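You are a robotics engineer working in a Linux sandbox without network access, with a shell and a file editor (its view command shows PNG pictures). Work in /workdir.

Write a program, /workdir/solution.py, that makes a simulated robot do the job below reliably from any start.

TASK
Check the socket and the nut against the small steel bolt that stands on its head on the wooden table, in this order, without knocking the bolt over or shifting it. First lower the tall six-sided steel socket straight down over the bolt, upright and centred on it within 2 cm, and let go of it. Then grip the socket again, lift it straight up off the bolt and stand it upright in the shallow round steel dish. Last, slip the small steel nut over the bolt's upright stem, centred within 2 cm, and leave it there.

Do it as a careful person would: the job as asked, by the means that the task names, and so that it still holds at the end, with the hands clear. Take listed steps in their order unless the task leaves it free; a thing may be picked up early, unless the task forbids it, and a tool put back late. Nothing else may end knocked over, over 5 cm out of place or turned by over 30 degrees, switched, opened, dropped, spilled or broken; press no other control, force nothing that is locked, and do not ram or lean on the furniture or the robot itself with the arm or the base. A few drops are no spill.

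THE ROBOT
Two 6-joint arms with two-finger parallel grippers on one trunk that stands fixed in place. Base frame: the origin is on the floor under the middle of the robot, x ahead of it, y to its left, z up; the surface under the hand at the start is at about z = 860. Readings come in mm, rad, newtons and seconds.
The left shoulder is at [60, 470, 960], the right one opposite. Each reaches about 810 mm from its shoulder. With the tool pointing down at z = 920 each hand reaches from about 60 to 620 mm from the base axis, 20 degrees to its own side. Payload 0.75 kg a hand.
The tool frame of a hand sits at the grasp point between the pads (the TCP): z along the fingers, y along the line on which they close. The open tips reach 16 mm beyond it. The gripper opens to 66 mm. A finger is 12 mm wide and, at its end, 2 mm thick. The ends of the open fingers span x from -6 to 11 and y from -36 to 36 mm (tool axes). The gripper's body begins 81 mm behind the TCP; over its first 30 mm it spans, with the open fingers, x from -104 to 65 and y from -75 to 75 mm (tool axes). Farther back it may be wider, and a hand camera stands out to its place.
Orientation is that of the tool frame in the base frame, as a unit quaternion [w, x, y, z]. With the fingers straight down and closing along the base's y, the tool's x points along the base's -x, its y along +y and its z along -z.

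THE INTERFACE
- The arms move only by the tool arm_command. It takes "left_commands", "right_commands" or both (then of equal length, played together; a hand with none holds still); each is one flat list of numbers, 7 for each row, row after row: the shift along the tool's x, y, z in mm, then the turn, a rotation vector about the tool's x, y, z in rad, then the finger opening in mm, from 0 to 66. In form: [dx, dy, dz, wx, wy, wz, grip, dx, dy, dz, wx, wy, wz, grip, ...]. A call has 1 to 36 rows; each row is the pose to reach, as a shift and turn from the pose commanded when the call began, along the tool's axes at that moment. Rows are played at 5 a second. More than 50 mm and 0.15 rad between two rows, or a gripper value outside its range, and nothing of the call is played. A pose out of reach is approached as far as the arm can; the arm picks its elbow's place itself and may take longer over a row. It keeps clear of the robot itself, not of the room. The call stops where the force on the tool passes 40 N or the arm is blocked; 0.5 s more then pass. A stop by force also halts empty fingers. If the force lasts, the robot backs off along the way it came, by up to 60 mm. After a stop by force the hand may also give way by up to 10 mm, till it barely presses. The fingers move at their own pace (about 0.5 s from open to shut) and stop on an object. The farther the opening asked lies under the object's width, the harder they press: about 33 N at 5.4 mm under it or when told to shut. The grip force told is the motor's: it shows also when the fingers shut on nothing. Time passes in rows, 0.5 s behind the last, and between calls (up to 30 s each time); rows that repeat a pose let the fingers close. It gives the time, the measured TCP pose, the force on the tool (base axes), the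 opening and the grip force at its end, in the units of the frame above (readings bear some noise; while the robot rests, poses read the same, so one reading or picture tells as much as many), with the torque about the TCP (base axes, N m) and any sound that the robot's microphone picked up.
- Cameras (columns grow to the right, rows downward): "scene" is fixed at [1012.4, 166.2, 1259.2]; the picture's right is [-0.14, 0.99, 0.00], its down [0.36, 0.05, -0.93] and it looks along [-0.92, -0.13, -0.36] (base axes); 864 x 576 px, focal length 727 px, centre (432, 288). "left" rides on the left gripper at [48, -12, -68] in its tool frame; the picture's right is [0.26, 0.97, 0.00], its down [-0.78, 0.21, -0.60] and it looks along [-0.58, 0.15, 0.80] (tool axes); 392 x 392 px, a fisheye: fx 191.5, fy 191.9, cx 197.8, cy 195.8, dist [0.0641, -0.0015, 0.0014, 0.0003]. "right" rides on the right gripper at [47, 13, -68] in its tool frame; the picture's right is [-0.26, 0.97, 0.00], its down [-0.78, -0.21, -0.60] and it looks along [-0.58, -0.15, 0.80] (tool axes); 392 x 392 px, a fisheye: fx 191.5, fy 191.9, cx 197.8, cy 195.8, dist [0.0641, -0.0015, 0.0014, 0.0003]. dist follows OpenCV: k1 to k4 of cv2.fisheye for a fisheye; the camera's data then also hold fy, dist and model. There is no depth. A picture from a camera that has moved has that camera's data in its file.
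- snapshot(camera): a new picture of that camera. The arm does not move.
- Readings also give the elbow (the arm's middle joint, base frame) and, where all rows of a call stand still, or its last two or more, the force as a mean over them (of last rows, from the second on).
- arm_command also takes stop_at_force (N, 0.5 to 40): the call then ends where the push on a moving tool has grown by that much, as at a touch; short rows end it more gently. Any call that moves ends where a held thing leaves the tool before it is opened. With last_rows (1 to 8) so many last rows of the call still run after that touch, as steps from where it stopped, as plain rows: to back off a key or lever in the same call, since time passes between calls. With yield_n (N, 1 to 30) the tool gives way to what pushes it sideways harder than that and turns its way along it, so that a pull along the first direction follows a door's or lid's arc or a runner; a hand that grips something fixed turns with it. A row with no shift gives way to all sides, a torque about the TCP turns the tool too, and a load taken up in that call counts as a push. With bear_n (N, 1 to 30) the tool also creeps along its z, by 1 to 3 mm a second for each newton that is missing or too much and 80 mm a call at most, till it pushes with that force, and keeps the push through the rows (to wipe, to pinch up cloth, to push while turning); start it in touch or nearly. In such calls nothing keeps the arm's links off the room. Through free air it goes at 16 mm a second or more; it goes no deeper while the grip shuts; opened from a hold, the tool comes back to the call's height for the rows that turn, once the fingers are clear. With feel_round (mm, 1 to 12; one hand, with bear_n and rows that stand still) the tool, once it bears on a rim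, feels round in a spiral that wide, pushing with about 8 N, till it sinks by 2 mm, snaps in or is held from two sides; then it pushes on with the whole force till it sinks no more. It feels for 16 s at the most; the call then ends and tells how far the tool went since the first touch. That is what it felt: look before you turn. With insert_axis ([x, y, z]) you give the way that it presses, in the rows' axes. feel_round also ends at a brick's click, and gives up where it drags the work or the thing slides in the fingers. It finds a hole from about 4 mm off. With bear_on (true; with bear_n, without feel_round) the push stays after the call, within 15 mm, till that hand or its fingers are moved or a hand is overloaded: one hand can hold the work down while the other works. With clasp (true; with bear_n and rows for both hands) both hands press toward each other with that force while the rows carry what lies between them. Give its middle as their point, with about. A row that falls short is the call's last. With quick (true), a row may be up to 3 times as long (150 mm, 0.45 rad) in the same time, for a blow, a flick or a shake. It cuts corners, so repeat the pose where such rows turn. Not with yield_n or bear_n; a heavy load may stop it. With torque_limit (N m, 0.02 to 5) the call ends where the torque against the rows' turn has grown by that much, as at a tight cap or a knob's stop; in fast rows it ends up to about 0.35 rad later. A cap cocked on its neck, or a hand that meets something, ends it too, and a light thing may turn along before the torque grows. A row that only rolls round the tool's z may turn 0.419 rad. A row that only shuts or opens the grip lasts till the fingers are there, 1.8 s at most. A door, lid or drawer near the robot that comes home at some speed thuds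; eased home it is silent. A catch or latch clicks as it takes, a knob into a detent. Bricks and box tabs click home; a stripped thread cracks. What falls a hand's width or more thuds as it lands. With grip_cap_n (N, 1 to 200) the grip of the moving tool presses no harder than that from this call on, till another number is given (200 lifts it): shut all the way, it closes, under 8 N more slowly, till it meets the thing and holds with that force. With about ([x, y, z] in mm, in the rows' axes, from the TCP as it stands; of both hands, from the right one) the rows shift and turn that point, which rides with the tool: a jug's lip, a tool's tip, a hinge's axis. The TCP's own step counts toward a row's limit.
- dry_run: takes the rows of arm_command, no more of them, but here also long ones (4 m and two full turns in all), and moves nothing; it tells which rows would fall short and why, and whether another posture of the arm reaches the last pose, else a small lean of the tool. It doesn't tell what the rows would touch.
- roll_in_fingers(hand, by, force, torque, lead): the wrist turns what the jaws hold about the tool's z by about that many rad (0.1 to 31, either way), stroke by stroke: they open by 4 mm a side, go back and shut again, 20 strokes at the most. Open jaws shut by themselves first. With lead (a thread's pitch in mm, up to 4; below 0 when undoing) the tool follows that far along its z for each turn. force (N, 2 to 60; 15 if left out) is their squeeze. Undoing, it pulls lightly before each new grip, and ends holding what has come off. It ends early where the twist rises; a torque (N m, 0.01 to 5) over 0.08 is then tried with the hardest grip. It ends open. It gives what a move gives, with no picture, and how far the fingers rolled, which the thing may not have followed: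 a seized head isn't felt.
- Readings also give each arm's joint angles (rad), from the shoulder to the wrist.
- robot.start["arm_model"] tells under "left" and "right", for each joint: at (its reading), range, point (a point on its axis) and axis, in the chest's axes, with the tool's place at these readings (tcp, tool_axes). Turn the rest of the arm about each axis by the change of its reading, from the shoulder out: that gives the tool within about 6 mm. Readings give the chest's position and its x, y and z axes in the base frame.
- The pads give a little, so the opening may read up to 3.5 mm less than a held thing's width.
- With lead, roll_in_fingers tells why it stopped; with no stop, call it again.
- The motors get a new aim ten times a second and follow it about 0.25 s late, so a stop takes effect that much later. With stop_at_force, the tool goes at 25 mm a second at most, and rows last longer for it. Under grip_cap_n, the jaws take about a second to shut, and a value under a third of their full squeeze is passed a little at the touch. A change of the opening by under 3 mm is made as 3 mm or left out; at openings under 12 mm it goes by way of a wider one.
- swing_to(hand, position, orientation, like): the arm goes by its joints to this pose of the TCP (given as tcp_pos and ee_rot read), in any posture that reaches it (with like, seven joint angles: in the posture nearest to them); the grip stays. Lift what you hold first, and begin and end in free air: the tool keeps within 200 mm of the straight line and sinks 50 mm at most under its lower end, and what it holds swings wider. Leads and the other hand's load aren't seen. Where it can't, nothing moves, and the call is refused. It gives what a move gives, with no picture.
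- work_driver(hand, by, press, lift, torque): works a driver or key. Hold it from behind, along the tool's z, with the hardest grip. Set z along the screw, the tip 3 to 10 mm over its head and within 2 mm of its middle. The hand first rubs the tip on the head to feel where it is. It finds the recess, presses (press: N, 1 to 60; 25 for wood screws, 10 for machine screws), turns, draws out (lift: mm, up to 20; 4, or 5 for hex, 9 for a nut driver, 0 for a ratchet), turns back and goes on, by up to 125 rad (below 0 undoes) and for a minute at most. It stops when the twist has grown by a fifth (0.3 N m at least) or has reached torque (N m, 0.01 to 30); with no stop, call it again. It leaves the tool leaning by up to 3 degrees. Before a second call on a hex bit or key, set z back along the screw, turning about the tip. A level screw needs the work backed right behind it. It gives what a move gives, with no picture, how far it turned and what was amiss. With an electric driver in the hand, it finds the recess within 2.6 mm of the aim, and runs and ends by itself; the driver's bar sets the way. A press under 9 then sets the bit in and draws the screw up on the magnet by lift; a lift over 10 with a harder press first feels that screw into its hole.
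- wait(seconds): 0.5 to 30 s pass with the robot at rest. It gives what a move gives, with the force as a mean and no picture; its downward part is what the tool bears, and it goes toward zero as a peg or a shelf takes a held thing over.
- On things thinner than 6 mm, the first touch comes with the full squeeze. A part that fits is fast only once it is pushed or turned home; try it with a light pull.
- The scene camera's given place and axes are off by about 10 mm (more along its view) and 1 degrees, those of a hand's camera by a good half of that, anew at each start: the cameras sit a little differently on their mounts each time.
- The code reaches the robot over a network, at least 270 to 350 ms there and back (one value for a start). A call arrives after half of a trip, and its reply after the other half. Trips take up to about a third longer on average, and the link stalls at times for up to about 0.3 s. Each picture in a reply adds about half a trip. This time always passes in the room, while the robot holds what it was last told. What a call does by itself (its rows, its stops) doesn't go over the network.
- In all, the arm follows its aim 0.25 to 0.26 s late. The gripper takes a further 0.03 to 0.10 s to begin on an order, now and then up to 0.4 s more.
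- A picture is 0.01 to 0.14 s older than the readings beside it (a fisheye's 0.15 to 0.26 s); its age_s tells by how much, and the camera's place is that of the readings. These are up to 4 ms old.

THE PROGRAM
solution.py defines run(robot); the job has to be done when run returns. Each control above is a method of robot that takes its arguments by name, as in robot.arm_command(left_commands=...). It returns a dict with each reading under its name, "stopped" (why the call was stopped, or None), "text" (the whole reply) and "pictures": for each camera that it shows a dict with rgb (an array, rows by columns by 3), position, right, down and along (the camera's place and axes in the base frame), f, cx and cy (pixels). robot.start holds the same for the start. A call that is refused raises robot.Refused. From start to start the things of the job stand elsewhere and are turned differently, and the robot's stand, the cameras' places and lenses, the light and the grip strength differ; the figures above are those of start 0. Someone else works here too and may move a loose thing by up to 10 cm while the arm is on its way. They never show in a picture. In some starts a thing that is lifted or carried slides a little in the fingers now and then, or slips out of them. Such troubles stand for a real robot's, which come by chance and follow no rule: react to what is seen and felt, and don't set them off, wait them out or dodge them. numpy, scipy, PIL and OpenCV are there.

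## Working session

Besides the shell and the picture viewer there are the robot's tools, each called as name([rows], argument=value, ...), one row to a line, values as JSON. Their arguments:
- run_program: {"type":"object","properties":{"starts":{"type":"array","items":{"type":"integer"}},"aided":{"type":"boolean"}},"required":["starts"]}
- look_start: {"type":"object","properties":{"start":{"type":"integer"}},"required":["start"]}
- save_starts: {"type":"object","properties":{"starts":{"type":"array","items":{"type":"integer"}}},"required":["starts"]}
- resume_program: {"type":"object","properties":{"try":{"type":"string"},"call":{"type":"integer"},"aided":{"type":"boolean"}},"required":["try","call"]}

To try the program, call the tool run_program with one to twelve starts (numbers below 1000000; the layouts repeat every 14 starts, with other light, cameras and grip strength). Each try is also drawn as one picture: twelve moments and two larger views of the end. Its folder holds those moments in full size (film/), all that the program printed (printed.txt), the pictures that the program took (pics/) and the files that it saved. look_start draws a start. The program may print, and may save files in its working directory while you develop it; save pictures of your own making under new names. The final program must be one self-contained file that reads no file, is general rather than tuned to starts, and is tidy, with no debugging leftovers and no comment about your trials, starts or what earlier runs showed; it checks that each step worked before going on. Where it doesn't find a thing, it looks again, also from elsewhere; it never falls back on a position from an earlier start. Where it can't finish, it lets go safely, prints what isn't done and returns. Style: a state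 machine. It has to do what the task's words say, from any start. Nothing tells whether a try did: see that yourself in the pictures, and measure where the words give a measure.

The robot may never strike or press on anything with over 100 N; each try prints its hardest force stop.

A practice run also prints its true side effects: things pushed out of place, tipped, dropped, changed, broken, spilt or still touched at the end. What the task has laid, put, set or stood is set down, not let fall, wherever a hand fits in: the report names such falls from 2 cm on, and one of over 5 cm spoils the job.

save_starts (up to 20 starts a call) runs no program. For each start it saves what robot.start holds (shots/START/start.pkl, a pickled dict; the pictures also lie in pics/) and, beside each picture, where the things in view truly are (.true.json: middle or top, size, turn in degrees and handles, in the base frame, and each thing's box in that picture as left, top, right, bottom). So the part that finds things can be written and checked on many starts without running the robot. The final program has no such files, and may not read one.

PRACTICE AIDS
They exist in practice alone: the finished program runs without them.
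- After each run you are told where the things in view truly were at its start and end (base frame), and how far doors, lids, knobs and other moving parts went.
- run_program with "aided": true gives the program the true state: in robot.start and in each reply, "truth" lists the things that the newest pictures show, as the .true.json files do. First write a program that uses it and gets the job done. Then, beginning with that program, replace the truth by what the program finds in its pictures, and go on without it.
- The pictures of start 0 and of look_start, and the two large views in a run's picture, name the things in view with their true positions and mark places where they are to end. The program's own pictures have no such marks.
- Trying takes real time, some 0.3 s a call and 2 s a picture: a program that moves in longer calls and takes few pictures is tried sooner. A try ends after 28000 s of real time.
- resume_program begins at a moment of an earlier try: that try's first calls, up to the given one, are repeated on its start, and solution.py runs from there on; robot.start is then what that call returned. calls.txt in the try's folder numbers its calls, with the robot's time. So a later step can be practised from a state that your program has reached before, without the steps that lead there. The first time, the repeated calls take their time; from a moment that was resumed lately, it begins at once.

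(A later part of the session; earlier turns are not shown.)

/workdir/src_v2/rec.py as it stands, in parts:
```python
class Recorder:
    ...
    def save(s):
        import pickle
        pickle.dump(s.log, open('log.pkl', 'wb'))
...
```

run_program(starts=[139,140,141,142,143,144,160])

```text
start 139: the program ran to its end; ended at 464 s after 237 calls; force stops 0; side effects: none; picture: runs/043_start139/film.png
truly, at the start (base frame, mm): deep plug socket middle [278.0, -3.0, 892.0], turned -126.0 degrees; bolt middle [408.0, -41.0, 876.0], turned -66.0 degrees; parts dish middle [440.0, 180.0, 873.0], turned 52.0 degrees; nut middle [365.0, -116.0, 865.0], turned 109.0 degrees; mixing cup middle [300.0, -300.0, 911.0], turned -90.0 degrees; two-cycle oil bottle cap middle [500.0, -300.0, 1004.0], turned -90.0 degrees; two-cycle oil bottle middle [500.0, -300.0, 935.0], turned -90.0 degrees; shop rag middle [302.0, -372.0, 865.0], its own corners [[342.0, -358.0, 861.0], [337.0, -355.0, 862.0], [327.0, -353.0, 861.0], [333.0, -323.0, 865.0]], 33% lying open; rubber stamp middle [620.0, 200.0, 899.0], turned 180.0 degrees; stir stick middle [240.0, -430.0, 863.0], turned -90.0 degrees; coolant overflow tank middle [610.0, -180.0, 920.0], turned -90.0 degrees; coolant bottle cap middle [560.0, -410.0, 1004.0], turned -90.0 degrees; service card middle [600.0, 300.0, 861.0], turned 180.0 degrees
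truly, at the end (base frame, mm): deep plug socket middle [440.0, 180.0, 896.0], turned -84.0 degrees; bolt middle [408.0, -41.0, 876.0], turned -65.0 degrees; parts dish middle [440.0, 180.0, 873.0], turned 52.0 degrees; nut middle [408.0, -41.0, 871.0], turned 115.0 degrees; mixing cup middle [300.0, -300.0, 911.0], turned -90.0 degrees; stir stick middle [240.0, -430.0, 863.0], turned -90.0 degrees; shop rag middle [302.0, -372.0, 865.0], its own corners [[342.0, -358.0, 861.0], [337.0, -355.0, 862.0], [327.0, -353.0, 861.0], [333.0, -323.0, 865.0]], 33% lying open; mixing fuel bottle cap middle [450.0, -510.0, 1004.0], turned -90.0 degrees; two-cycle oil bottle cap middle [500.0, -300.0, 1004.0], turned -90.0 degrees; mixing fuel bottle middle [450.0, -510.0, 935.0], turned -90.0 degrees; two-cycle oil bottle middle [500.0, -300.0, 935.0], turned -90.0 degrees; coolant bottle cap middle [560.0, -410.0, 1004.0], turned -90.0 degrees; coolant bottle middle [560.0, -410.0, 935.0], turned -90.0 degrees
Trouble: the socket has slid in the fingers.
Done: lower the socket over the bolt (0.8 mm off centre).
Done: stand the socket in the dish (0.3 mm off centre).
Trouble: the right arm stopped in row 7 (right hand): the held thing left the tool; the commanded pose is now the measured one.
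Done: slip the nut over the bolt (0.5 mm off centre).

start 140: the program ran to its end; ended at 364 s after 183 calls; force stops 0; side effects: none; picture: runs/043_start140/film.png
truly, at the start (base frame, mm): deep plug socket middle [301.0, 215.0, 892.0], turned -7.0 degrees; bolt middle [346.0, -11.0, 876.0], turned -15.0 degrees; parts dish middle [477.0, 74.0, 873.0], turned -150.0 degrees; nut middle [255.0, -118.0, 865.0], turned -74.0 degrees; mixing cup middle [300.0, -250.0, 911.0], turned -90.0 degrees; two-cycle oil bottle cap middle [500.0, -250.0, 1004.0], turned -90.0 degrees; shop rag middle [302.0, -322.0, 865.0], its own corners [[343.0, -308.0, 861.0], [337.0, -305.0, 862.0], [327.0, -303.0, 861.0], [333.0, -273.0, 865.0]], 33% lying open; two-cycle oil bottle middle [500.0, -250.0, 935.0], turned -90.0 degrees; stir stick middle [240.0, -380.0, 863.0], turned -90.0 degrees; coolant overflow tank middle [610.0, -130.0, 920.0], turned -90.0 degrees; rubber stamp middle [620.0, 250.0, 899.0], turned -180.0 degrees; coolant bottle middle [560.0, -360.0, 935.0], turned -90.0 degrees; service card middle [600.0, 350.0, 861.0], turned -180.0 degrees; mixing fuel bottle middle [450.0, -460.0, 935.0], turned -90.0 degrees
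truly, at the end (base frame, mm): deep plug socket middle [477.0, 74.0, 896.0], turned 15.0 degrees; bolt middle [346.0, -11.0, 876.0], turned -14.0 degrees; parts dish middle [477.0, 74.0, 873.0], turned -149.0 degrees; nut middle [346.0, -10.0, 871.0], turned -74.0 degrees; mixing cup middle [300.0, -250.0, 911.0], turned -90.0 degrees; stir stick middle [240.0, -380.0, 863.0], turned -90.0 degrees; shop rag middle [302.0, -322.0, 865.0], its own corners [[343.0, -308.0, 861.0], [337.0, -305.0, 862.0], [327.0, -303.0, 861.0], [333.0, -273.0, 865.0]], 33% lying open; mixing fuel bottle cap middle [450.0, -460.0, 1004.0], turned -90.0 degrees; two-cycle oil bottle cap middle [500.0, -250.0, 1004.0], turned -90.0 degrees; mixing fuel bottle middle [450.0, -460.0, 935.0], turned -90.0 degrees; two-cycle oil bottle middle [500.0, -250.0, 935.0], turned -90.0 degrees; coolant bottle middle [560.0, -360.0, 935.0], turned -90.0 degrees
Done: lower the socket over the bolt (0.5 mm off centre).
Done: stand the socket in the dish (0.1 mm off centre).
Done: slip the nut over the bolt (0.6 mm off centre).

start 141: the program ran to its end; ended at 773 s after 419 calls; force stops 0; side effects: none; picture: runs/043_start141/film.png
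truly, at the start (base frame, mm): deep plug socket middle [290.0, 157.0, 892.0], turned -98.0 degrees; bolt middle [343.0, 87.0, 876.0], turned -98.0 degrees; parts dish middle [474.0, 79.0, 873.0], turned 16.0 degrees; nut middle [300.0, -4.0, 865.0], turned -152.0 degrees; mixing cup middle [300.0, -200.0, 911.0], turned -90.0 degrees; two-cycle oil bottle cap middle [500.0, -200.0, 1004.0], turned -90.0 degrees; two-cycle oil bottle middle [500.0, -200.0, 935.0], turned -90.0 degrees; shop rag middle [302.0, -272.0, 865.0], its own corners [[343.0, -258.0, 861.0], [337.0, -255.0, 862.0], [327.0, -253.0, 861.0], [333.0, -223.0, 865.0]], 33% lying open; stir stick middle [240.0, -330.0, 863.0], turned -90.0 degrees; coolant overflow tank middle [610.0, -80.0, 920.0], turned -90.0 degrees; coolant bottle cap middle [560.0, -310.0, 1004.0], turned -90.0 degrees; coolant bottle middle [560.0, -310.0, 935.0], turned -90.0 degrees; mixing fuel bottle middle [450.0, -410.0, 935.0], turned -90.0 degrees; rubber stamp middle [620.0, 300.0, 899.0], turned -180.0 degrees
truly, at the end (base frame, mm): deep plug socket middle [474.0, 79.0, 896.0], turned -104.0 degrees; bolt middle [345.0, 85.0, 876.0], turned -99.0 degrees; parts dish middle [474.0, 79.0, 873.0], turned 15.0 degrees; nut middle [344.0, 85.0, 871.0], turned -99.0 degrees; stir stick middle [240.0, -330.0, 863.0], turned -90.0 degrees; mixing cup middle [300.0, -200.0, 911.0], turned -90.0 degrees; mixing fuel bottle cap middle [450.0, -410.0, 1004.0], turned -90.0 degrees; shop rag middle [302.0, -272.0, 865.0], its own corners [[343.0, -258.0, 861.0], [337.0, -255.0, 862.0], [327.0, -253.0, 861.0], [333.0, -223.0, 865.0]], 33% lying open; mixing fuel bottle middle [450.0, -410.0, 935.0], turned -90.0 degrees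; two-cycle oil bottle cap middle [500.0, -200.0, 1004.0], turned -90.0 degrees; coolant bottle cap middle [560.0, -310.0, 1004.0], turned -90.0 degrees; two-cycle oil bottle middle [500.0, -200.0, 935.0], turned -90.0 degrees; coolant bottle middle [560.0, -310.0, 935.0], turned -90.0 degrees
Done: lower the socket over the bolt (0.3 mm off centre).
Done: stand the socket in the dish (0.4 mm off centre).
Trouble: the nut has slid in the fingers.
Trouble: the nut has slid in the fingers.
Trouble: the left arm stopped in row 5 (left hand): the held thing left the tool; the commanded pose is now the measured one.
Trouble: the nut has slid in the fingers.
Done: slip the nut over the bolt (0.3 mm off centre).

start 142: the program ran to its end; ended at 385 s after 183 calls; force stops 0; side effects: none; picture: runs/043_start142/film.png
truly, at the start (base frame, mm): deep plug socket middle [240.0, 59.0, 892.0], turned -17.0 degrees; bolt middle [358.0, 15.0, 876.0], turned -158.0 degrees; parts dish middle [454.0, -20.0, 873.0], turned 99.0 degrees; nut middle [341.0, -211.0, 865.0], turned -176.0 degrees; mixing cup middle [300.0, -300.0, 911.0], turned -90.0 degrees; two-cycle oil bottle cap middle [500.0, -300.0, 1004.0], turned -90.0 degrees; two-cycle oil bottle middle [500.0, -300.0, 935.0], turned -90.0 degrees; shop rag middle [302.0, -372.0, 865.0], its own corners [[343.0, -358.0, 861.0], [337.0, -355.0, 862.0], [327.0, -353.0, 861.0], [333.0, -323.0, 865.0]], 33% lying open; coolant bottle cap middle [560.0, -410.0, 1004.0], turned -90.0 degrees; stir stick middle [240.0, -430.0, 863.0], turned -90.0 degrees; coolant overflow tank middle [610.0, -180.0, 920.0], turned -90.0 degrees; coolant bottle middle [560.0, -410.0, 935.0], turned -90.0 degrees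; rubber stamp middle [620.0, 200.0, 899.0], turned -180.0 degrees; mixing fuel bottle middle [450.0, -510.0, 935.0], turned -90.0 degrees; service card middle [600.0, 300.0, 861.0], turned -180.0 degrees
truly, at the end (base frame, mm): deep plug socket middle [454.0, -21.0, 896.0], turned 50.0 degrees; bolt middle [358.0, 14.0, 876.0], turned -158.0 degrees; parts dish middle [454.0, -20.0, 873.0], turned 99.0 degrees; nut middle [358.0, 14.0, 871.0], turned -99.0 degrees; mixing cup middle [300.0, -300.0, 911.0], turned -90.0 degrees; shop rag middle [302.0, -372.0, 865.0], its own corners [[343.0, -358.0, 861.0], [337.0, -355.0, 862.0], [327.0, -353.0, 861.0], [333.0, -323.0, 865.0]], 33% lying open; stir stick middle [240.0, -430.0, 863.0], turned -90.0 degrees; two-cycle oil bottle cap middle [500.0, -300.0, 1004.0], turned -90.0 degrees; mixing fuel bottle cap middle [450.0, -510.0, 1004.0], turned -90.0 degrees; two-cycle oil bottle middle [500.0, -300.0, 935.0], turned -90.0 degrees; mixing fuel bottle middle [450.0, -510.0, 935.0], turned -90.0 degrees; coolant bottle cap middle [560.0, -410.0, 1004.0], turned -90.0 degrees; coolant bottle middle [560.0, -410.0, 935.0], turned -90.0 degrees
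Done: lower the socket over the bolt (0.5 mm off centre).
Done: stand the socket in the dish (0.8 mm off centre).
Done: slip the nut over the bolt (0.1 mm off centre).

start 143: the program ran to its end; ended at 1212 s after 657 calls; force stops 0; side effects: none; picture: runs/043_start143/film.png
truly, at the start (base frame, mm): deep plug socket middle [292.0, 88.0, 892.0], turned -92.0 degrees; bolt middle [409.0, -2.0, 876.0], turned -141.0 degrees; parts dish middle [603.0, 54.0, 873.0], turned 128.0 degrees; nut middle [292.0, -113.0, 865.0], turned 87.0 degrees; mixing cup middle [350.0, -250.0, 911.0], turned -90.0 degrees; two-cycle oil bottle cap middle [550.0, -250.0, 1004.0], turned -90.0 degrees; shop rag middle [352.0, -322.0, 865.0], its own corners [[393.0, -308.0, 861.0], [387.0, -305.0, 862.0], [377.0, -303.0, 861.0], [383.0, -273.0, 865.0]], 33% lying open; two-cycle oil bottle middle [550.0, -250.0, 935.0], turned -90.0 degrees; stir stick middle [290.0, -380.0, 863.0], turned -90.0 degrees; mixing fuel bottle cap middle [500.0, -460.0, 1004.0], turned -90.0 degrees; coolant bottle cap middle [610.0, -360.0, 1004.0], turned -90.0 degrees; mixing fuel bottle middle [500.0, -460.0, 935.0], turned -90.0 degrees; coolant overflow tank middle [660.0, -130.0, 920.0], turned -90.0 degrees; coolant bottle middle [610.0, -360.0, 935.0], turned -90.0 degrees; rubber stamp middle [670.0, 250.0, 899.0], turned 180.0 degrees; service card middle [650.0, 350.0, 861.0], turned 180.0 degrees
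truly, at the end (base frame, mm): deep plug socket middle [602.0, 54.0, 896.0], turned -97.0 degrees; bolt middle [409.0, -1.0, 876.0], turned -141.0 degrees; parts dish middle [603.0, 54.0, 873.0], turned 128.0 degrees; nut middle [409.0, -1.0, 871.0], turned 99.0 degrees; mixing cup middle [350.0, -250.0, 911.0], turned -90.0 degrees; stir stick middle [290.0, -380.0, 863.0], turned -90.0 degrees; shop rag middle [352.0, -322.0, 865.0], its own corners [[393.0, -308.0, 861.0], [387.0, -305.0, 862.0], [377.0, -303.0, 861.0], [383.0, -273.0, 865.0]], 33% lying open; mixing fuel bottle cap middle [500.0, -460.0, 1004.0], turned -90.0 degrees; two-cycle oil bottle cap middle [550.0, -250.0, 1004.0], turned -90.0 degrees; mixing fuel bottle middle [500.0, -460.0, 935.0], turned -90.0 degrees; two-cycle oil bottle middle [550.0, -250.0, 935.0], turned -90.0 degrees; coolant bottle cap middle [610.0, -360.0, 1004.0], turned -90.0 degrees
Done: lower the socket over the bolt (0.3 mm off centre).
Trouble: the socket has slid in the fingers.
Done: stand the socket in the dish (0.2 mm off centre).
Trouble: the nut is not seen where it was expected.
Trouble: the nut does not go over the bolt.
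Trouble: the nut does not go over the bolt.
Trouble: the right arm stopped in row 7 (right hand): the held thing left the tool; the commanded pose is now the measured one.
Trouble: the right arm stopped in row 6 (right hand): the held thing left the tool; the commanded pose is now the measured one.
Done: slip the nut over the bolt (0.9 mm off centre).

start 144: the program ran to its end; ended at 823 s after 459 calls; force stops 0; side effects: none; picture: runs/043_start144/film.png
truly, at the start (base frame, mm): deep plug socket middle [356.0, 108.0, 892.0], turned 36.0 degrees; bolt middle [419.0, -63.0, 876.0], turned -125.0 degrees; parts dish middle [561.0, 67.0, 873.0], turned 17.0 degrees; nut middle [358.0, -134.0, 865.0], turned -174.0 degrees; mixing cup middle [350.0, -250.0, 911.0], turned -90.0 degrees; two-cycle oil bottle cap middle [550.0, -250.0, 1004.0], turned -90.0 degrees; shop rag middle [352.0, -322.0, 865.0], its own corners [[393.0, -308.0, 861.0], [387.0, -305.0, 862.0], [377.0, -303.0, 861.0], [383.0, -273.0, 865.0]], 33% lying open; two-cycle oil bottle middle [550.0, -250.0, 935.0], turned -90.0 degrees; stir stick middle [290.0, -380.0, 863.0], turned -90.0 degrees; coolant overflow tank middle [660.0, -130.0, 920.0], turned -90.0 degrees; mixing fuel bottle cap middle [500.0, -460.0, 1004.0], turned -90.0 degrees; coolant bottle cap middle [610.0, -360.0, 1004.0], turned -90.0 degrees
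truly, at the end (base frame, mm): deep plug socket middle [560.0, 67.0, 896.0], turned 21.0 degrees; bolt middle [421.0, -62.0, 876.0], turned -122.0 degrees; parts dish middle [561.0, 67.0, 873.0], turned 17.0 degrees; nut middle [420.0, -62.0, 871.0], turned -62.0 degrees; stir stick middle [290.0, -380.0, 863.0], turned -90.0 degrees; mixing cup middle [350.0, -250.0, 911.0], turned -90.0 degrees; shop rag middle [352.0, -322.0, 865.0], its own corners [[393.0, -308.0, 861.0], [387.0, -305.0, 862.0], [377.0, -303.0, 861.0], [383.0, -273.0, 865.0]], 33% lying open; mixing fuel bottle cap middle [500.0, -460.0, 1004.0], turned -90.0 degrees; two-cycle oil bottle cap middle [550.0, -250.0, 1004.0], turned -90.0 degrees; mixing fuel bottle middle [500.0, -460.0, 935.0], turned -90.0 degrees; two-cycle oil bottle middle [550.0, -250.0, 935.0], turned -90.0 degrees; coolant bottle cap middle [610.0, -360.0, 1004.0], turned -90.0 degrees
Done: lower the socket over the bolt (0.8 mm off centre).
Done: stand the socket in the dish (1.0 mm off centre).
Trouble: the nut does not go over the bolt.
Done: slip the nut over the bolt (1.4 mm off centre).

start 160: the program ran to its end; ended at 168 s after 81 calls; force stops 0; side effects: plug socket tipped; picture: runs/043_start160/film.png
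truly, at the start (base frame, mm): deep plug socket middle [450.0, 173.0, 892.0], turned 65.0 degrees; bolt middle [555.0, 6.0, 876.0], turned -165.0 degrees; parts dish middle [644.0, 153.0, 873.0], turned -17.0 degrees; nut middle [432.0, -64.0, 865.0], turned -149.0 degrees; mixing cup middle [350.0, -250.0, 911.0], turned -90.0 degrees; two-cycle oil bottle cap middle [550.0, -250.0, 1004.0], turned -90.0 degrees; shop rag middle [352.0, -322.0, 865.0], its own corners [[393.0, -308.0, 861.0], [387.0, -305.0, 862.0], [377.0, -303.0, 861.0], [383.0, -273.0, 865.0]], 33% lying open; two-cycle oil bottle middle [550.0, -250.0, 935.0], turned -90.0 degrees; stir stick middle [290.0, -380.0, 863.0], turned -90.0 degrees; coolant overflow tank middle [660.0, -130.0, 920.0], turned -90.0 degrees; rubber stamp middle [670.0, 250.0, 899.0], turned 180.0 degrees
truly, at the end (base frame, mm): deep plug socket middle [489.0, 81.0, 874.0], turned 61.0 degrees; bolt middle [555.0, 6.0, 876.0], turned -165.0 degrees; parts dish middle [644.0, 153.0, 873.0], turned -17.0 degrees; nut middle [432.0, -64.0, 865.0], turned -149.0 degrees; mixing cup middle [350.0, -250.0, 911.0], turned -90.0 degrees; stir stick middle [290.0, -380.0, 863.0], turned -90.0 degrees; shop rag middle [352.0, -322.0, 865.0], its own corners [[393.0, -308.0, 861.0], [387.0, -305.0, 862.0], [377.0, -303.0, 861.0], [383.0, -273.0, 865.0]], 33% lying open; mixing fuel bottle cap middle [500.0, -460.0, 1004.0], turned -90.0 degrees; two-cycle oil bottle cap middle [550.0, -250.0, 1004.0], turned -90.0 degrees; mixing fuel bottle middle [500.0, -460.0, 935.0], turned -90.0 degrees; two-cycle oil bottle middle [550.0, -250.0, 935.0], turned -90.0 degrees; coolant bottle cap middle [610.0, -360.0, 1004.0],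 turned -90.0 degrees
Trouble: it cannot be seen how the socket sits in the fingers.
Not done: lower the socket over the bolt.
Not done: stand the socket in the dish.
Not done: slip the nut over the bolt.
```

View /workdir/runs/043_start160/film.png

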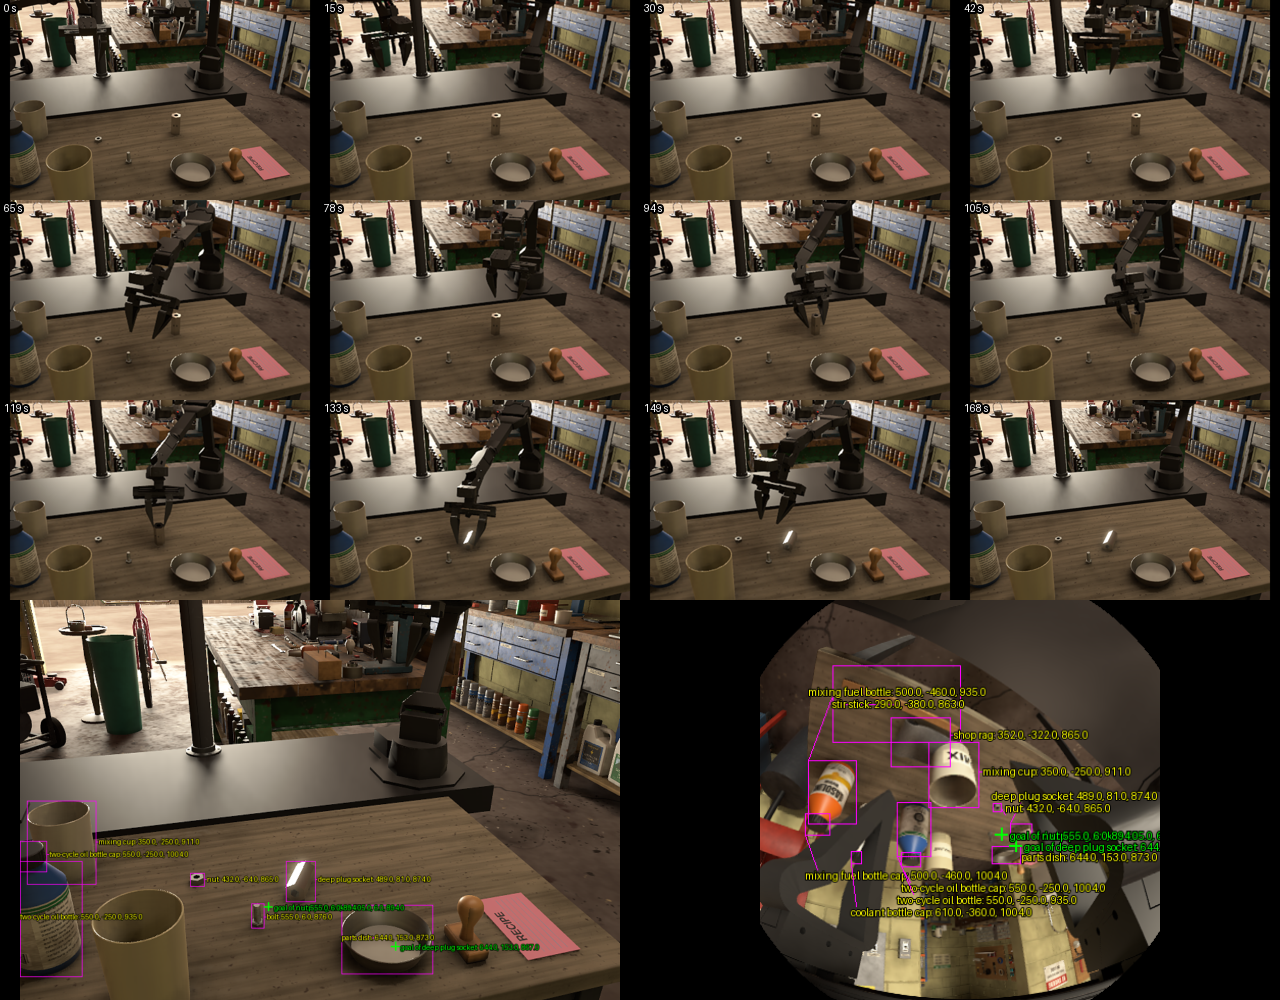

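```bash
cd /workdir && cat runs/043_start160/calls.txt | cut -c1-220 | tail -60; ls runs/043_start160 runs/043_start160/pics | head -100
```

```text
22 42.4 s arm_command
23 42.6 s snapshot
24 45.7 s arm_command
25 46.0 s snapshot
26 58.2 s arm_command
27 58.5 s snapshot
28 61.7 s arm_command
29 62.0 s snapshot
30 65.0 s arm_command
31 66.6 s arm_command
32 66.9 s snapshot
33 69.5 s arm_command
34 69.8 s snapshot
35 72.8 s arm_command
36 74.4 s arm_command
37 77.9 s arm_command
38 78.1 s snapshot
39 81.0 s arm_command
40 81.3 s snapshot
41 88.4 s arm_command
42 88.7 s snapshot
43 93.8 s arm_command
44 94.1 s snapshot
45 96.4 s arm_command
46 97.8 s arm_command
47 99.2 s arm_command
48 99.4 s snapshot
49 102.7 s arm_command
50 103.0 s snapshot
51 105.1 s arm_command
52 106.9 s arm_command
53 107.2 s snapshot
54 109.6 s arm_command
55 112.0 s arm_command
56 112.3 s snapshot
57 116.2 s arm_command
58 118.5 s arm_command
59 120.5 s arm_command
60 122.7 s arm_command
61 125.3 s arm_command
62 125.6 s snapshot
63 127.2 s snapshot
64 131.4 s arm_command
65 132.8 s arm_command
66 135.2 s arm_command
67 137.0 s arm_command
68 138.2 s arm_command
69 139.6 s arm_command
70 141.4 s arm_command
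71 143.0 s arm_command
72 145.9 s arm_command
73 146.2 s snapshot
74 149.0 s arm_command
75 149.3 s snapshot
76 152.7 s arm_command
77 152.9 s snapshot
78 155.8 s arm_command
79 156.1 s snapshot
80 162.4 s arm_command
81 168.1 s arm_command
runs/043_start160:
calls.txt
film
film.png
pics
printed.txt
solution.py

runs/043_start160/pics:
000_left.json
000_left.png
000_right.json
000_right.png
000_scene.json
000_scene.png
004_right.json
004_right.png
006_right.json
006_right.png
009_right.json
009_right.png
011_right.json
011_right.png
014_right.json
014_right.png
016_right.json
016_right.png
019_left.json
019_left.png
021_left.json
021_left.png
024_left.json
024_left.png
026_left.json
026_left.png
029_left.json
029_left.png
031_left.json
031_left.png
034_left.json
034_left.png
036_left.json
036_left.png
040_left.json
040_left.png
042_left.json
042_left.png
048_left.json
048_left.png
050_left.json
050_left.png
053_left.json
053_left.png
056_left.json
056_left.png
061_left.json
061_left.png
063_left.json
063_left.png
067_left.json
067_left.png
071_left.json
071_left.png
079_left.json
079_left.png
080_left.json
080_left.png
092_left.json
092_left.png
095_left.json
095_left.png
097_left.json
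097_left.png
099_left.json
099_left.png
```

```bash
cd /workdir && cat src/e_hand.py
```

```text
# ---------------------------------------------------------------- looking, gripping and setting down

def slab(x, y, z):
    return lattice(np.linspace(-x[0], x[1], 2 + int(sum(x) / 20)), np.linspace(-y, y, 3 + int(y / 10)), [z])


# The undersides of the finger roots, their rail, the camera and the motor housing, in the tool's axes.
HULL = np.vstack([slab((25, 28), 50, -45), slab((20, 20), 75, -81), slab((-42, 66), 26, -64),
                  slab((-50, 66), 26, -95), slab((104, -50), 28, -105)])
SHOULDER, SIDEWAYS = np.array([0, 1, 0, 0, 0, 0]), np.array([1, 0, 0, 0, 1, 0])       # which joints are to move
OPEN = 50.0
MARGIN = 15.0          # room kept under the hand and its load, as the arm may sag by a centimetre in a move
EASY_BEND, LEAST_BEND = 1.05, 0.8          # of the elbow: a straighter arm is unsteady and reads false forces
ENTERED = 3.5          # how deep a thing must have sunk to count as gone in
LOOKALIKES = {BOLT: (SOCKET, NUT, DISH), NUT: (BOLT,)}
LIKELY, SURE = 0.6, 0.67          # evidence that a thing is there


def hull(opening):
    return np.vstack([HULL, slab((6, 11), opening / 2 + 3, 14), slab((14, 18), opening / 2 + 17, -20)])


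def flats(pose):
    """The six azimuths at which the fingers close squarely on a six-sided thing."""
    return heading(pose.R[:, 0]) + np.arange(6) * np.pi / 3


def route(start, goal, step):
    """Poses about `step` mm apart on the straight way from start to goal."""
    way = goal - start
    count = int((across(goal.p, start.p) + 100 * np.linalg.norm(way[3:])) / step) + 2
    return [start + way * share for share in np.linspace(0, 1, count)]


class Hand(Arm):
    """An arm with its camera, what it knows of the table, and the thing it holds."""

    def __init__(self, robot, hand, places, ground):
        super().__init__(robot, hand)
        self.side = np.sign(self.kin.shoulder[1])
        self.places, self.ground = places, ground
        self.load = self.held = self.gripped = None          # the thing, its pose in the hand now and at first
        self.held_seen = 1.0          # the share of the load's outline that the latest view showed
        self.sights = {}          # for each thing, the views in which it was last found
        self.contacts = []          # the heights at which the load met the rim of its target

    def play(self, rows, aim):
        super().play(rows, aim)
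        if self.load and self.gap < self.load.width - 4:
            raise Slipped(f"the {self.load.name} has left the fingers")

    # ------------------------------------------------------------ getting about

    def outward(self, place):
        return heading(place - self.kin.shoulder)

    def bends(self, pose):
        """How far the elbow and the wrist are bent at this pose of the tool; 0 where the arm cannot take it."""
        q = self.kin.solve(pose, [-self.side * self.outward(pose.p), 0.5, 1.5, 0.0, 0.9, 0.0])
        q = np.zeros(6) if q is None else 2 * q - self.survey.true_angles(q)
        return q[2], q[4] * (abs(q[3]) < 2.0 and abs(q[5]) < 2.8)

    def strain(self, poses):
        """The cost of holding the tool at these poses; endless where the elbow or the wrist would be too straight."""
        least = EASY_BEND
        for pose in poses:
            elbow, wrist = self.bends(pose)
            least = min(least, elbow, wrist + 0.55)
            if least < LEAST_BEND:
                return np.inf
        return 3 * (EASY_BEND - least)

    def within_reach(self, pose, bend=LEAST_BEND):
        """The pose, drawn toward the shoulder as far as the elbow needs."""
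        inward = unit((self.kin.shoulder - pose.p) * [1, 1, 0])
        for back in range(0, 60 if self.load else 250, 5):
            if self.bends(pose + inward * back)[0] > bend:
                return pose + inward * back
        raise OutOfReach(f"the {self.hand} hand cannot reach {pose.p.round()}")

    def viewpoint(self, place, azimuth, most_lean=0.75):
        """A pose at the place, or short of it, from which to look down and ahead."""
        lean = min(np.interp(across(place, self.kin.shoulder), [495, 680], [0.15, 0.75]), most_lean)
        return self.within_reach(Pose(place, pointing(azimuth, lean)), EASY_BEND)

    def clearance(self, heights, pose, parts):
        points = pose.outer(parts)
        return points[:, 2] - self.ground.under(heights, points)

    def safe_level(self, heights, pose):
        """How low the tool may be, over this place, with the hand and its load clear of everything."""
        parts = hull(self.gap)
        if self.load:
            parts = np.vstack([parts, self.held.outer(ring(self.load.radius, 0.0, 8))])
        return min(pose.p[2] + MARGIN - self.clearance(heights, pose, parts).min(), TABLE_Z + 200)

    def move_over(self, goal):
        """Goes to the goal over whatever stands on the way. A load is carried no higher than it needs to be."""
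        start, heights = self.tool(), self.ground.heights(self.places)
        poses = route(start, goal, 10.0)
        levels = maximum_filter1d([self.safe_level(heights, pose) for pose in poses], 3)
        if self.load and across(goal.p, start.p) > 80:
            levels = levels.min() + np.ceil((levels - levels.min() - 2) / 8) * 8
            steps = np.flatnonzero(np.diff(levels))
            corners = [(i + (levels[i] > levels[i + 1]), levels[i + k]) for i in steps for k in (0, 1)]
            corners = [(0, levels[0]), *corners, (-1, levels[-1])]
        else:
            corners = [(i, levels.max()) for i in (0, -1) if levels.max() > poses[i].p[2]]
        note("move over", start.p, goal.p, [(int(i), round(z - 860)) for i, z in corners])
        for i, level in corners:
            corner = self.within_reach(poses[i] + UP * (level - poses[i].p[2]))
            if min(np.linalg.norm(corner.p - end.p) for end in (self.tool(), goal)) > 4:
                risen = corner.p[2] - self.tool().p[2]
                self.climb(corner)
                if self.load and risen > 10:
                    self.look_holding()
        self.travel(goal, 12.0 if self.load else 30.0)

    def climb(self, goal, pace=None):
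        """Travels to the goal, and on upward while the hand hangs too far under it."""
        for extra in (0, 3, 6, 9):
            self.travel(goal + UP * extra, pace or (12.0 if self.load else 30.0))
            note("climb", self.tool().p - goal.p)
            if self.tool().p[2] > goal.p[2] - 3.5:
                return
        raise OutOfReach(f"the {self.hand} hand does not get up to {goal.p.round()}")

    def parked(self):
        return Pose([200.0, 330 * self.side, TABLE_Z + 270], pointing(-0.8 * self.side, 0.2))

    def steps_to(self, point, place):
        """The turns of waist, shoulder and wrist that take a point of the tool to the place, and their effects."""
        J = self.kin.jacobian(self.survey.true_angles(self.q), point)[:3]
        step = np.zeros(6)
        step[[0, 1, 4]] = np.linalg.solve(J[:, [0, 1, 4]], place - self.tool().outer(point))
        return step, J * step

    def lower(self, goal, point, within):
        """Brings a point of the tool straight down to the goal. Tells how far above it the point came to rest."""
        stalls, height = 0, self.tool().outer(point)[2] - goal[2]
        for _ in range(30):
            if height < within or stalls == 3:
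                break
            drop = min(6.0, max(0.7 * height, 1.5)) + 1.5 * stalls
            self.nudge(self.steps_to(point, goal + UP * (height - drop))[0], free=stalls == 0)
            before, height = height, self.tool().outer(point)[2] - goal[2]
            stalls = stalls + 1 if height > before - 0.4 else 0
            note("lower", self.tool().outer(point) - goal, drop)
        return height

    def rise(self, by):
        """Goes straight up, the first part without stirring the elbow."""
        start = self.tool()
        self.nudge(self.steps_to(PAD, start.outer(PAD) + UP * min(by, 12.0))[0])
        if self.tool().p[2] < start.p[2] + by - 2:
            self.climb(self.within_reach(start + UP * by, LEAST_BEND - 0.1), 8.0 if self.load else 15.0)
        note("rise", by, self.tool().outer(PAD) - start.outer(PAD))

    # ------------------------------------------------------------ looking

    def look(self, resting=False):
        """Takes and locates a picture, and checks in it how the held thing sits."""
        bodies = [pose.outer(shape.body()) for shape, pose in self.places.items()]
        if self.load:
            bodies.append(self.carried().outer(self.load.body()))
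        view = self.survey.add(self.snapshot(), self.q, self.gap, bodies)
        if self.load:
            hold = Hold(self.load, view, self.tool(), self.held)
            floor = self.floor_under(self.carried().p)
            self.held, self.held_seen = (hold.resting(), 1.0) if resting else hold.lifted(floor)
            view.cover(view.free, self.carried().outer(self.load.body()), 2)
        if self.survey.anchor:
            self.ground.add(view)
        note("look", view.pose.p, view.located)
        return view

    def survey_table(self, again):
        """Looks over this arm's side of the table from above, from other places each time again."""
        views = [self.look()] if across(self.tool().p, self.parked().p) < 50 else []
        for x, y, height in ((290, 200, 230), (290, 110, 210), (310, 10, 210), (420, 30, 210), (440, 150, 210)):
            place = np.array([x + 35 * again, (y - 20 * again) * self.side, TABLE_Z + height])
            self.travel(self.viewpoint(place, self.outward(place) + (0.5 - 0.45 * again) * self.side, 0.5))
            views.append(self.look())
        return views

    def refine(self, shape, views):
        """Measures a thing anew at its known place."""
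        self.places[shape] = measure(shape, views, self.places[shape].p, 3.0)[0]
        note("refine", shape.name, len(views), self.places[shape].p)
        return self.places[shape]

    def confirm(self, shape, views):
        """Like refine, and checks that the latest of the views still shows the thing there."""
        pose = self.refine(shape, views)
        met = measure(shape, views[-1:], pose.p, 0.0)[1]
        clues = [clue for clue, spot in likely_places(shape, views[-1:], pose.p, 25.0) if across(spot, pose.p) < 6]
        note("confirm", shape.name, len(views), pose.p, pose.p * 0, met, np.array(clues))
        if met + max([0.0, *clues]) / 2 < LIKELY:
            raise Lost(shape)
        return pose

    def candidates(self, form, views, middle, reach):
        """Clues and places for a thing, best first, but for the places of other things that could pass for it."""
        others = [(other, self.places[other]) for other in LOOKALIKES.get(form, ()) if other in self.places]
        return [(clue, place) for clue, place in likely_places(form, views, middle, reach)
                if all(across(place, pose.p) > other.radius + 6 for other, pose in others)]

    def spot(self, shape, views, near):
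        """Searches as far about `near` as a thing may have been moved. Gives the evidence, its form and its pose."""
        found = [(0.0, shape, standing(near, 0.0))]
        for form in (shape, FALLEN) if shape is SOCKET else (shape,):
            for clue, place in self.candidates(form, views, near, 130.0)[:3] if max(found, key=first)[0] < SURE else []:
                floor = TABLE_Z if form is DISH else self.floor_under(place)
                pose, met = measure(form, views, np.r_[place[:2], floor], 4.5)
                evidence = (2 * met + np.clip(clue, met - 0.3, 1.0)) / 3 + form.faintness - across(place, near) / 1000
                found.append((evidence, form, pose))
        if shape is NUT and BOLT in self.places and across(near, self.places[BOLT].p) < 30:
            pose, met = measure(SEATED, views, self.places[BOLT].p + UP * BOLT.head, 3.0)
            bare = measure(BOLT, views, self.places[BOLT].p, 3.0)[1]
            note("seated", met, bare)
            found.append(((2 * met + 1) / 3 * (met > bare - 0.05), SEATED, pose))
        best = max(found, key=first)
        note("spot", best[1].name, best[2].p, best[2].p - near, np.array([f[0] for f in found[1:]]), np.array([across(f[2].p, best[2].p) for f in found[1:]]).round())
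        return best

    def look_about(self, place, height):
        """Two views of a place, from either side, with the empty hand."""
        azimuth, views = self.outward(place), []
        for aside in (25.0, -25.0):
            pose = self.viewpoint(standing(place, azimuth).outer(np.array([-10.0, aside, height])), azimuth)
            lift = max(self.safe_level(self.ground.heights(self.places), pose) - pose.p[2], 0.0)
            self.move_over(self.viewpoint(pose.p + UP * lift, azimuth))
            views.append(self.look())
        return views

    def inspect(self, shape):
        """Finds a thing near its last known place, with a second and closer look in case of doubt. Gives its form."""
        for height in (100.0, 70.0):
            near = self.places[shape].p
            self.sights[shape] = self.look_about(near, shape.height / 2 + height)
            evidence, form, pose = self.spot(shape, self.sights[shape], near)
            if evidence > LIKELY - 0.1:
                self.places[shape] = pose
            if evidence > SURE and across(pose.p, near) < 40:
                break
        if evidence < LIKELY:
            del self.places[shape]
            raise Lost(shape)
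        self.ground.clear(form, pose)
        return form

    # ------------------------------------------------------------ choosing how to hold a thing

    def any_turn(self, place):
        return self.outward(place) + np.arange(-1.5, 1.6, 0.25)

    def heights_without(self, *shapes):
        """The heights of what stands on the table, but for these things and what shares its place with them."""
        spots = [self.places[shape].p for shape in shapes]
        return self.ground.heights({shape: pose for shape, pose in self.places.items()
                                    if min(across(pose.p, spot) for spot in spots) > 8})

    def risk(self, heights, pose):
        """How much of the open hand, at this pose, comes near anything that may stand on the table."""
        points = pose.outer(hull(OPEN))
        tops = self.ground.under(heights, points) - TABLE_Z
        depth = np.clip(1.25 - (points[:, 2] - TABLE_Z) / (tops + 1), 0, 0.6)
        return 2.5 * depth[tops > 0].sum() + 10 * (pose.outer(HULL)[:, 2].min() < TABLE_Z + 8)

    def graze(self, shape, pose):
        """How near the fingers come to the bolt as they shut, at this pose, on a thing that stands beside it."""
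        if BOLT not in self.places or across(self.places[BOLT].p, self.places[shape].p) < 8:
            return 0.0
        sweep = lattice(np.linspace(-8, 12, 5), np.linspace(shape.width / 2, OPEN / 2 + 8, 6), np.linspace(-20, 15, 8))
        points = self.places[BOLT].inner(pose.outer(np.vstack([sweep, sweep * [1, -1, 1]])))
        room = np.hypot(across(points, 0) - BOLT.tip / 2, np.maximum(points[:, 2] - BOLT.height, 0)).min()
        return max(10 - room, 0) ** 2 / 3

    def best_turn(self, place, held, azimuths, heights, origin=None, limit=np.inf):
        """The cost and the best of the azimuths for holding a thing at the place, coming from the tool's pose `origin`.
        The cost is `limit` where none is cheaper."""
        poses, best = [standing(place, azimuth) * held.inverse() for azimuth in azimuths], (limit, 0.0)
        costs = [self.risk(heights, pose) + 0.15 * wrap(heading(pose.R[:, 1]) - np.pi / 2 - self.outward(place)) ** 2
                 for pose in poses]
        for cost, azimuth, pose in sorted(zip(costs, azimuths, poses), key=first):
            if cost < best[0]:
                way = route(origin, pose, 50.0)[1:-1] if origin else []
                best = min(best, (cost + self.strain([pose, pose + UP * 50] + [step + UP * 20 for step in way]), azimuth))
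        return best

    def plan_grasp(self, shape, target, turns):
        """The cost, azimuth and lean at which a thing is best taken, to go on the target at one of the turns."""
        pose, best = self.places[shape], (np.inf, 0.0, 0.0)
        here, there = self.heights_without(shape), self.heights_without(shape, target)
        for lean, azimuth in product(np.arange(0.2, 1.05, 0.05), flats(pose)):
            held = shape.grasp(lean)
            origin = standing(pose.p, azimuth) * held.inverse()
            cost = max(lean, 3 * lean - 1.2) + self.graze(shape, origin)
            cost += self.best_turn(pose.p, held, [azimuth], here, limit=best[0])[0]
            if cost < best[0]:
                cost += self.best_turn(self.places[target].p, held, turns, there, origin, best[0])[0]
                best = min(best, (cost, azimuth, lean))
        note("plan", shape.name, best, wrap(best[1] - self.outward(pose.p)), self.hand)
        return best

    # ------------------------------------------------------------ handling

    def pick(self, shape, azimuth, lean):
        """Grips a thing where it stands, looking at it again on the way down."""
        def goal():
            return standing(self.places[shape].p, azimuth) * shape.grasp(lean).inverse()
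        self.grip = OPEN
        self.move_over(goal() + UP * (shape.height - shape.grip_height + 30))
        views = list(self.sights[shape])
        for looks in range(3):
            views.append(self.look())
            pose = self.refine(shape, views) if looks else self.confirm(shape, views)
            twist = wrap(flats(pose)[0] - azimuth, np.pi / 3)
            if looks and abs(twist) < 0.06:
                break
            azimuth += twist
            self.travel(goal() + UP * 12, 8.0)
        self.lower(goal().outer(PAD), PAD, 1.0)
        self.refine(shape, views + [self.look()])
        note("at grasp", goal().inner(self.tool().p), self.tool().p - goal().p)
        self.set_fingers(*shape.width + np.array([14.0, 8.0, 3.0, -2.0, -6.5, -6.5]))
        if not -2.1 < self.gap - shape.width < 0.9:
            raise Trouble(f"the fingers shut to {self.gap} mm and not on the {shape.name}")
        tool, pose = self.tool(), self.places.pop(shape)
        tilt = turn([0.0, np.pi - np.arctan2(-tool.R[2, 0], -tool.R[2, 2]), 0.0]).T
        middle = tool.inner(pose.p + UP * shape.grip_height) * [1, 0, 1]
        self.load, self.held = shape, Pose(middle - tilt[:, 2] * shape.grip_height, tilt)
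        self.look(resting=True)
        self.gripped, self.contacts = self.held, []
        note("gripped", self.gap, self.held - shape.grasp(lean))

    def carried(self):
        return self.tool() * self.held

    def holding_at(self, foot, azimuth):
        return standing(foot, azimuth) * self.held.inverse()

    def look_holding(self):
        """Takes a picture, and objects if the load has slid too far to go on with it."""
        view, moved = self.look(), self.held - self.gripped
        if np.linalg.norm(moved[:3]) > self.load.leeway or np.linalg.norm(moved[3:]) > 0.15:
            raise Trouble(f"the {self.load.name} has slid in the fingers")
        if self.held_seen < 0.55:
            raise Trouble(f"it cannot be seen how the {self.load.name} sits in the fingers")
        return view

    def lift_clear(self):
        """Raises the load straight up till it is clear of whatever stands under it."""
        foot = self.carried().p
        under = [pose.p[2] + shape.height for shape, pose in self.places.items()
                 if across(pose.p, foot) < shape.radius + 15]
        by = max(under + [TABLE_Z]) + MARGIN - foot[2]
        if by > 2:
            self.rise(by)

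    def bring_to(self, shape, turns):
        """Carries the load to just over a thing, and measures that from beside it on the way.
        Gives the azimuth, one of the turns, and the views."""
        place, over = self.places[shape].p, UP * (shape.height + MARGIN)
        here, distance, views = self.tool(), across(self.carried().p, place), []
        cost, azimuth = self.best_turn(place, self.held, turns, self.heights_without(shape), here)
        if cost == np.inf:
            raise OutOfReach(f"the {self.hand} hand cannot take the {self.load.name} to the {shape.name}")
        if distance > shape.radius + 95:
            short = here + (self.holding_at(place, azimuth) - here) * (1 - (shape.radius + 65) / distance)
            level = self.safe_level(self.ground.heights(self.places), short)
            self.move_over(self.within_reach(short + UP * (level - short.p[2])))
            self.look_holding()
        side = np.copysign(1.3, standing(place, azimuth).inner(self.carried().p)[1])
        for offset in ((0.2, side, 0), (0.2, -side, 0), (0.9, -0.4 * side, 0))[:3 if self.load is NUT else 1]:
            foot = standing(place + over, azimuth).outer(self.load.width * np.array(offset))
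            self.move_over(self.within_reach(self.holding_at(foot, azimuth)))
            views.append(self.look_holding())
        views = views if self.load is NUT else self.sights.get(shape, []) + views
        self.confirm(shape, views)
        return azimuth, views

    def settle(self, entry, aside, within):
        """Brings the load's foot to hover just over the entry, a little aside of it."""
        foot = self.held.p
        for delays in range(16):
            step, effects = self.steps_to(foot, entry + aside)
            height, off = self.tool().outer(foot)[2] - entry[2], effects[:2] * SIDEWAYS
            if height < 1.0:
                self.nudge(self.steps_to(foot, entry + UP * (2.5 + delays / 2))[0] * SHOULDER)
            elif height > 6.0 or np.linalg.norm(off.sum(1)) > within * (1 + delays / 5):
                sinking = self.steps_to(foot, entry + UP * 3)[0] * SHOULDER * (height > 6.0)
                self.nudge(step * (np.linalg.norm(off, axis=0) > within / 2) + sinking)
            else:
                return
        raise Trouble(f"the {self.hand} hand does not settle")

    def dip(self, entry):
        """Lets the load sink by the shoulder alone, so that no other joint stirs, for as long as it gains depth.
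        Tells how far over the entry it stopped."""
        foot, height, stalls = self.held.p, 1.0, 0
        while stalls < 4 and height > -ENTERED:
            self.nudge(self.steps_to(foot, entry + UP * (min(height, 0) - 2.3 - stalls))[0] * SHOULDER, free=False)
            before, height = height, self.tool().outer(foot)[2] - entry[2]
            on_rim = self.load is NUT and -1.3 < height < 0.6
            stalls += 4 if on_rim else (height > before - 0.5) * (1 if height > 0 else 2)
            note("dip", (self.carried().inner(entry) * -1), np.degrees(wrap(flats(self.carried())[0] - flats(self.places[BOLT])[0], np.pi / 3)))
        return height

    def gauge(self, error):
        """Puts right the held pose by the error that touch has shown in its height. The camera is sure of
        the direction in which the load lies, so the error is one of distance."""
        ray = self.survey.camera(self.q).p - self.carried().p
        if 0.3 < abs(error) < 1.5:
            shift = self.tool().R.T @ ray * -error / ray[2]
            self.held, self.gripped = self.held + shift, self.gripped + shift
            note("gauge", error, shift)

    def thread(self, entry, within, tries):
        """Dips the load at the entry, each time a little to another side where it meets the rim. Tells if it went in."""
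        for _ in range(tries):
            count = len(self.contacts)
            aside = turn(UP * 2.4 * count)[:, 0] * within * np.sqrt(count % 8)
            self.settle(entry, aside, within)
            self.contacts.append(self.dip(entry))
            if self.contacts[-1] <= -ENTERED:
                return True
            if count == 1 and self.load is NUT:
                self.gauge(min(self.contacts) + 0.15)
        return False

    def release(self):
        shape = self.load
        self.places[shape] = self.carried()
        self.load = None
        self.set_fingers(*shape.width + np.array([-3.0, 0.0, 3.0, 6.5, 12.0, 20.0, 20.0]))
        self.rise(50)

    def floor_under(self, place):
        in_dish = DISH in self.places and across(place, self.places[DISH].p) < DISH.radius
        return TABLE_Z + DISH.floor * in_dish

    def put_aside(self):
        """Sets the load down: where it is if it stands already or is around the bolt, else on an open patch nearby."""
        self.look()
        self.gripped, foot = self.held, self.carried().p
        floor = self.floor_under(foot)
        if self.load is SOCKET and BOLT in self.places and across(foot, self.places[BOLT].p) < 6 and foot[2] < floor + 25:
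            foot = np.r_[self.places[BOLT].p[:2], floor + self.lower(self.places[BOLT].p, self.held.p, 1.0)]
        if foot[2] > floor + 2.5:
            self.lift_clear()
            spot, azimuth = self.open_spot()
            self.move_over(self.holding_at(spot + UP * MARGIN, azimuth))
            self.lower(spot, self.held.p, 0.5)
        self.release()

    def open_spot(self):
        """A place with room for the load and the hand, a little nearer to the robot, and the azimuth to hold it at."""
        heights, load, best = self.ground.heights(self.places), self.carried(), (np.inf, None, None)
        near = load.p - [40, 0, 0]
        for rank, spot in enumerate(self.ground.open_spots(heights, near)[:150]):
            if rank / 60 < best[0]:
                azimuths = [heading(load.R[:, 0]), *self.any_turn(spot)]
                cost, azimuth = self.best_turn(spot, self.held, azimuths, heights, self.tool(), best[0])
                best = min(best, (cost + rank / 60, spot, azimuth), key=first)
        if best[0] == np.inf:
            raise OutOfReach(f"the {self.hand} hand finds no place for the {self.load.name}")
        return best[1:]

    def back_off(self):
        """Opens the empty fingers and takes them straight up, clear of the things of the job."""
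        self.set_fingers(OPEN, OPEN)
        if self.tool().p[2] < TABLE_Z + 95:
            self.rise(TABLE_Z + 105 - self.tool().p[2])
```

```bash
cd /workdir && python - <<'E'
from PIL import Image, ImageDraw
import glob
fs=sorted(glob.glob('runs/043_start160/pics/0[5-9]*_left.png'))
print(fs)
fs=fs[1:10]
W=Image.new('RGB',(3*520,3*520))
for i,f in enumerate(fs):
    im=Image.open(f).convert('RGB').crop((66,110,326,370)).resize((520,520),Image.LANCZOS)
    im=im.point(lambda v:min(255,int(255*(v/255)**0.65)))
    ImageDraw.Draw(im).text((5,5),f[-12:],fill='yellow')
    W.paste(im,(i%3*520,i//3*520))
W.save('pics/a.png')
E
cat runs/043_start160/printed.txt | head; cat runs/043_start160/pics/071_left.json; ls runs/043_start160/film
```

```text
['runs/043_start160/pics/050_left.png', 'runs/043_start160/pics/053_left.png', 'runs/043_start160/pics/056_left.png', 'runs/043_start160/pics/061_left.png', 'runs/043_start160/pics/063_left.png', 'runs/043_start160/pics/067_left.png', 'runs/043_start160/pics/071_left.png', 'runs/043_start160/pics/079_left.png', 'runs/043_start160/pics/080_left.png', 'runs/043_start160/pics/092_left.png', 'runs/043_start160/pics/095_left.png', 'runs/043_start160/pics/097_left.png', 'runs/043_start160/pics/099_left.png']
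Trouble: it cannot be seen how the socket sits in the fingers.
Not done: lower the socket over the bolt.
Not done: stand the socket in the dish.
Not done: slip the nut over the bolt.
{"position": [368.8, 144.2, 956.8], "right": [-0.2157, 0.9654, -0.1462], "down": [0.1378, 0.1783, 0.9743], "along": [0.9667, 0.19, -0.1716], "f": 191.5, "cx": 197.8, "cy": 195.8, "fy": 191.9, "dist": [0.0641, -0.0015, 0.0014, 0.0003], "model": "fisheye", "age_s": 0.24}00_0s.png
01_15s.png
02_30s.png
03_42s.png
04_65s.png
05_78s.png
06_94s.png
07_105s.png
08_119s.png
09_133s.png
10_149s.png
11_168s.png
```

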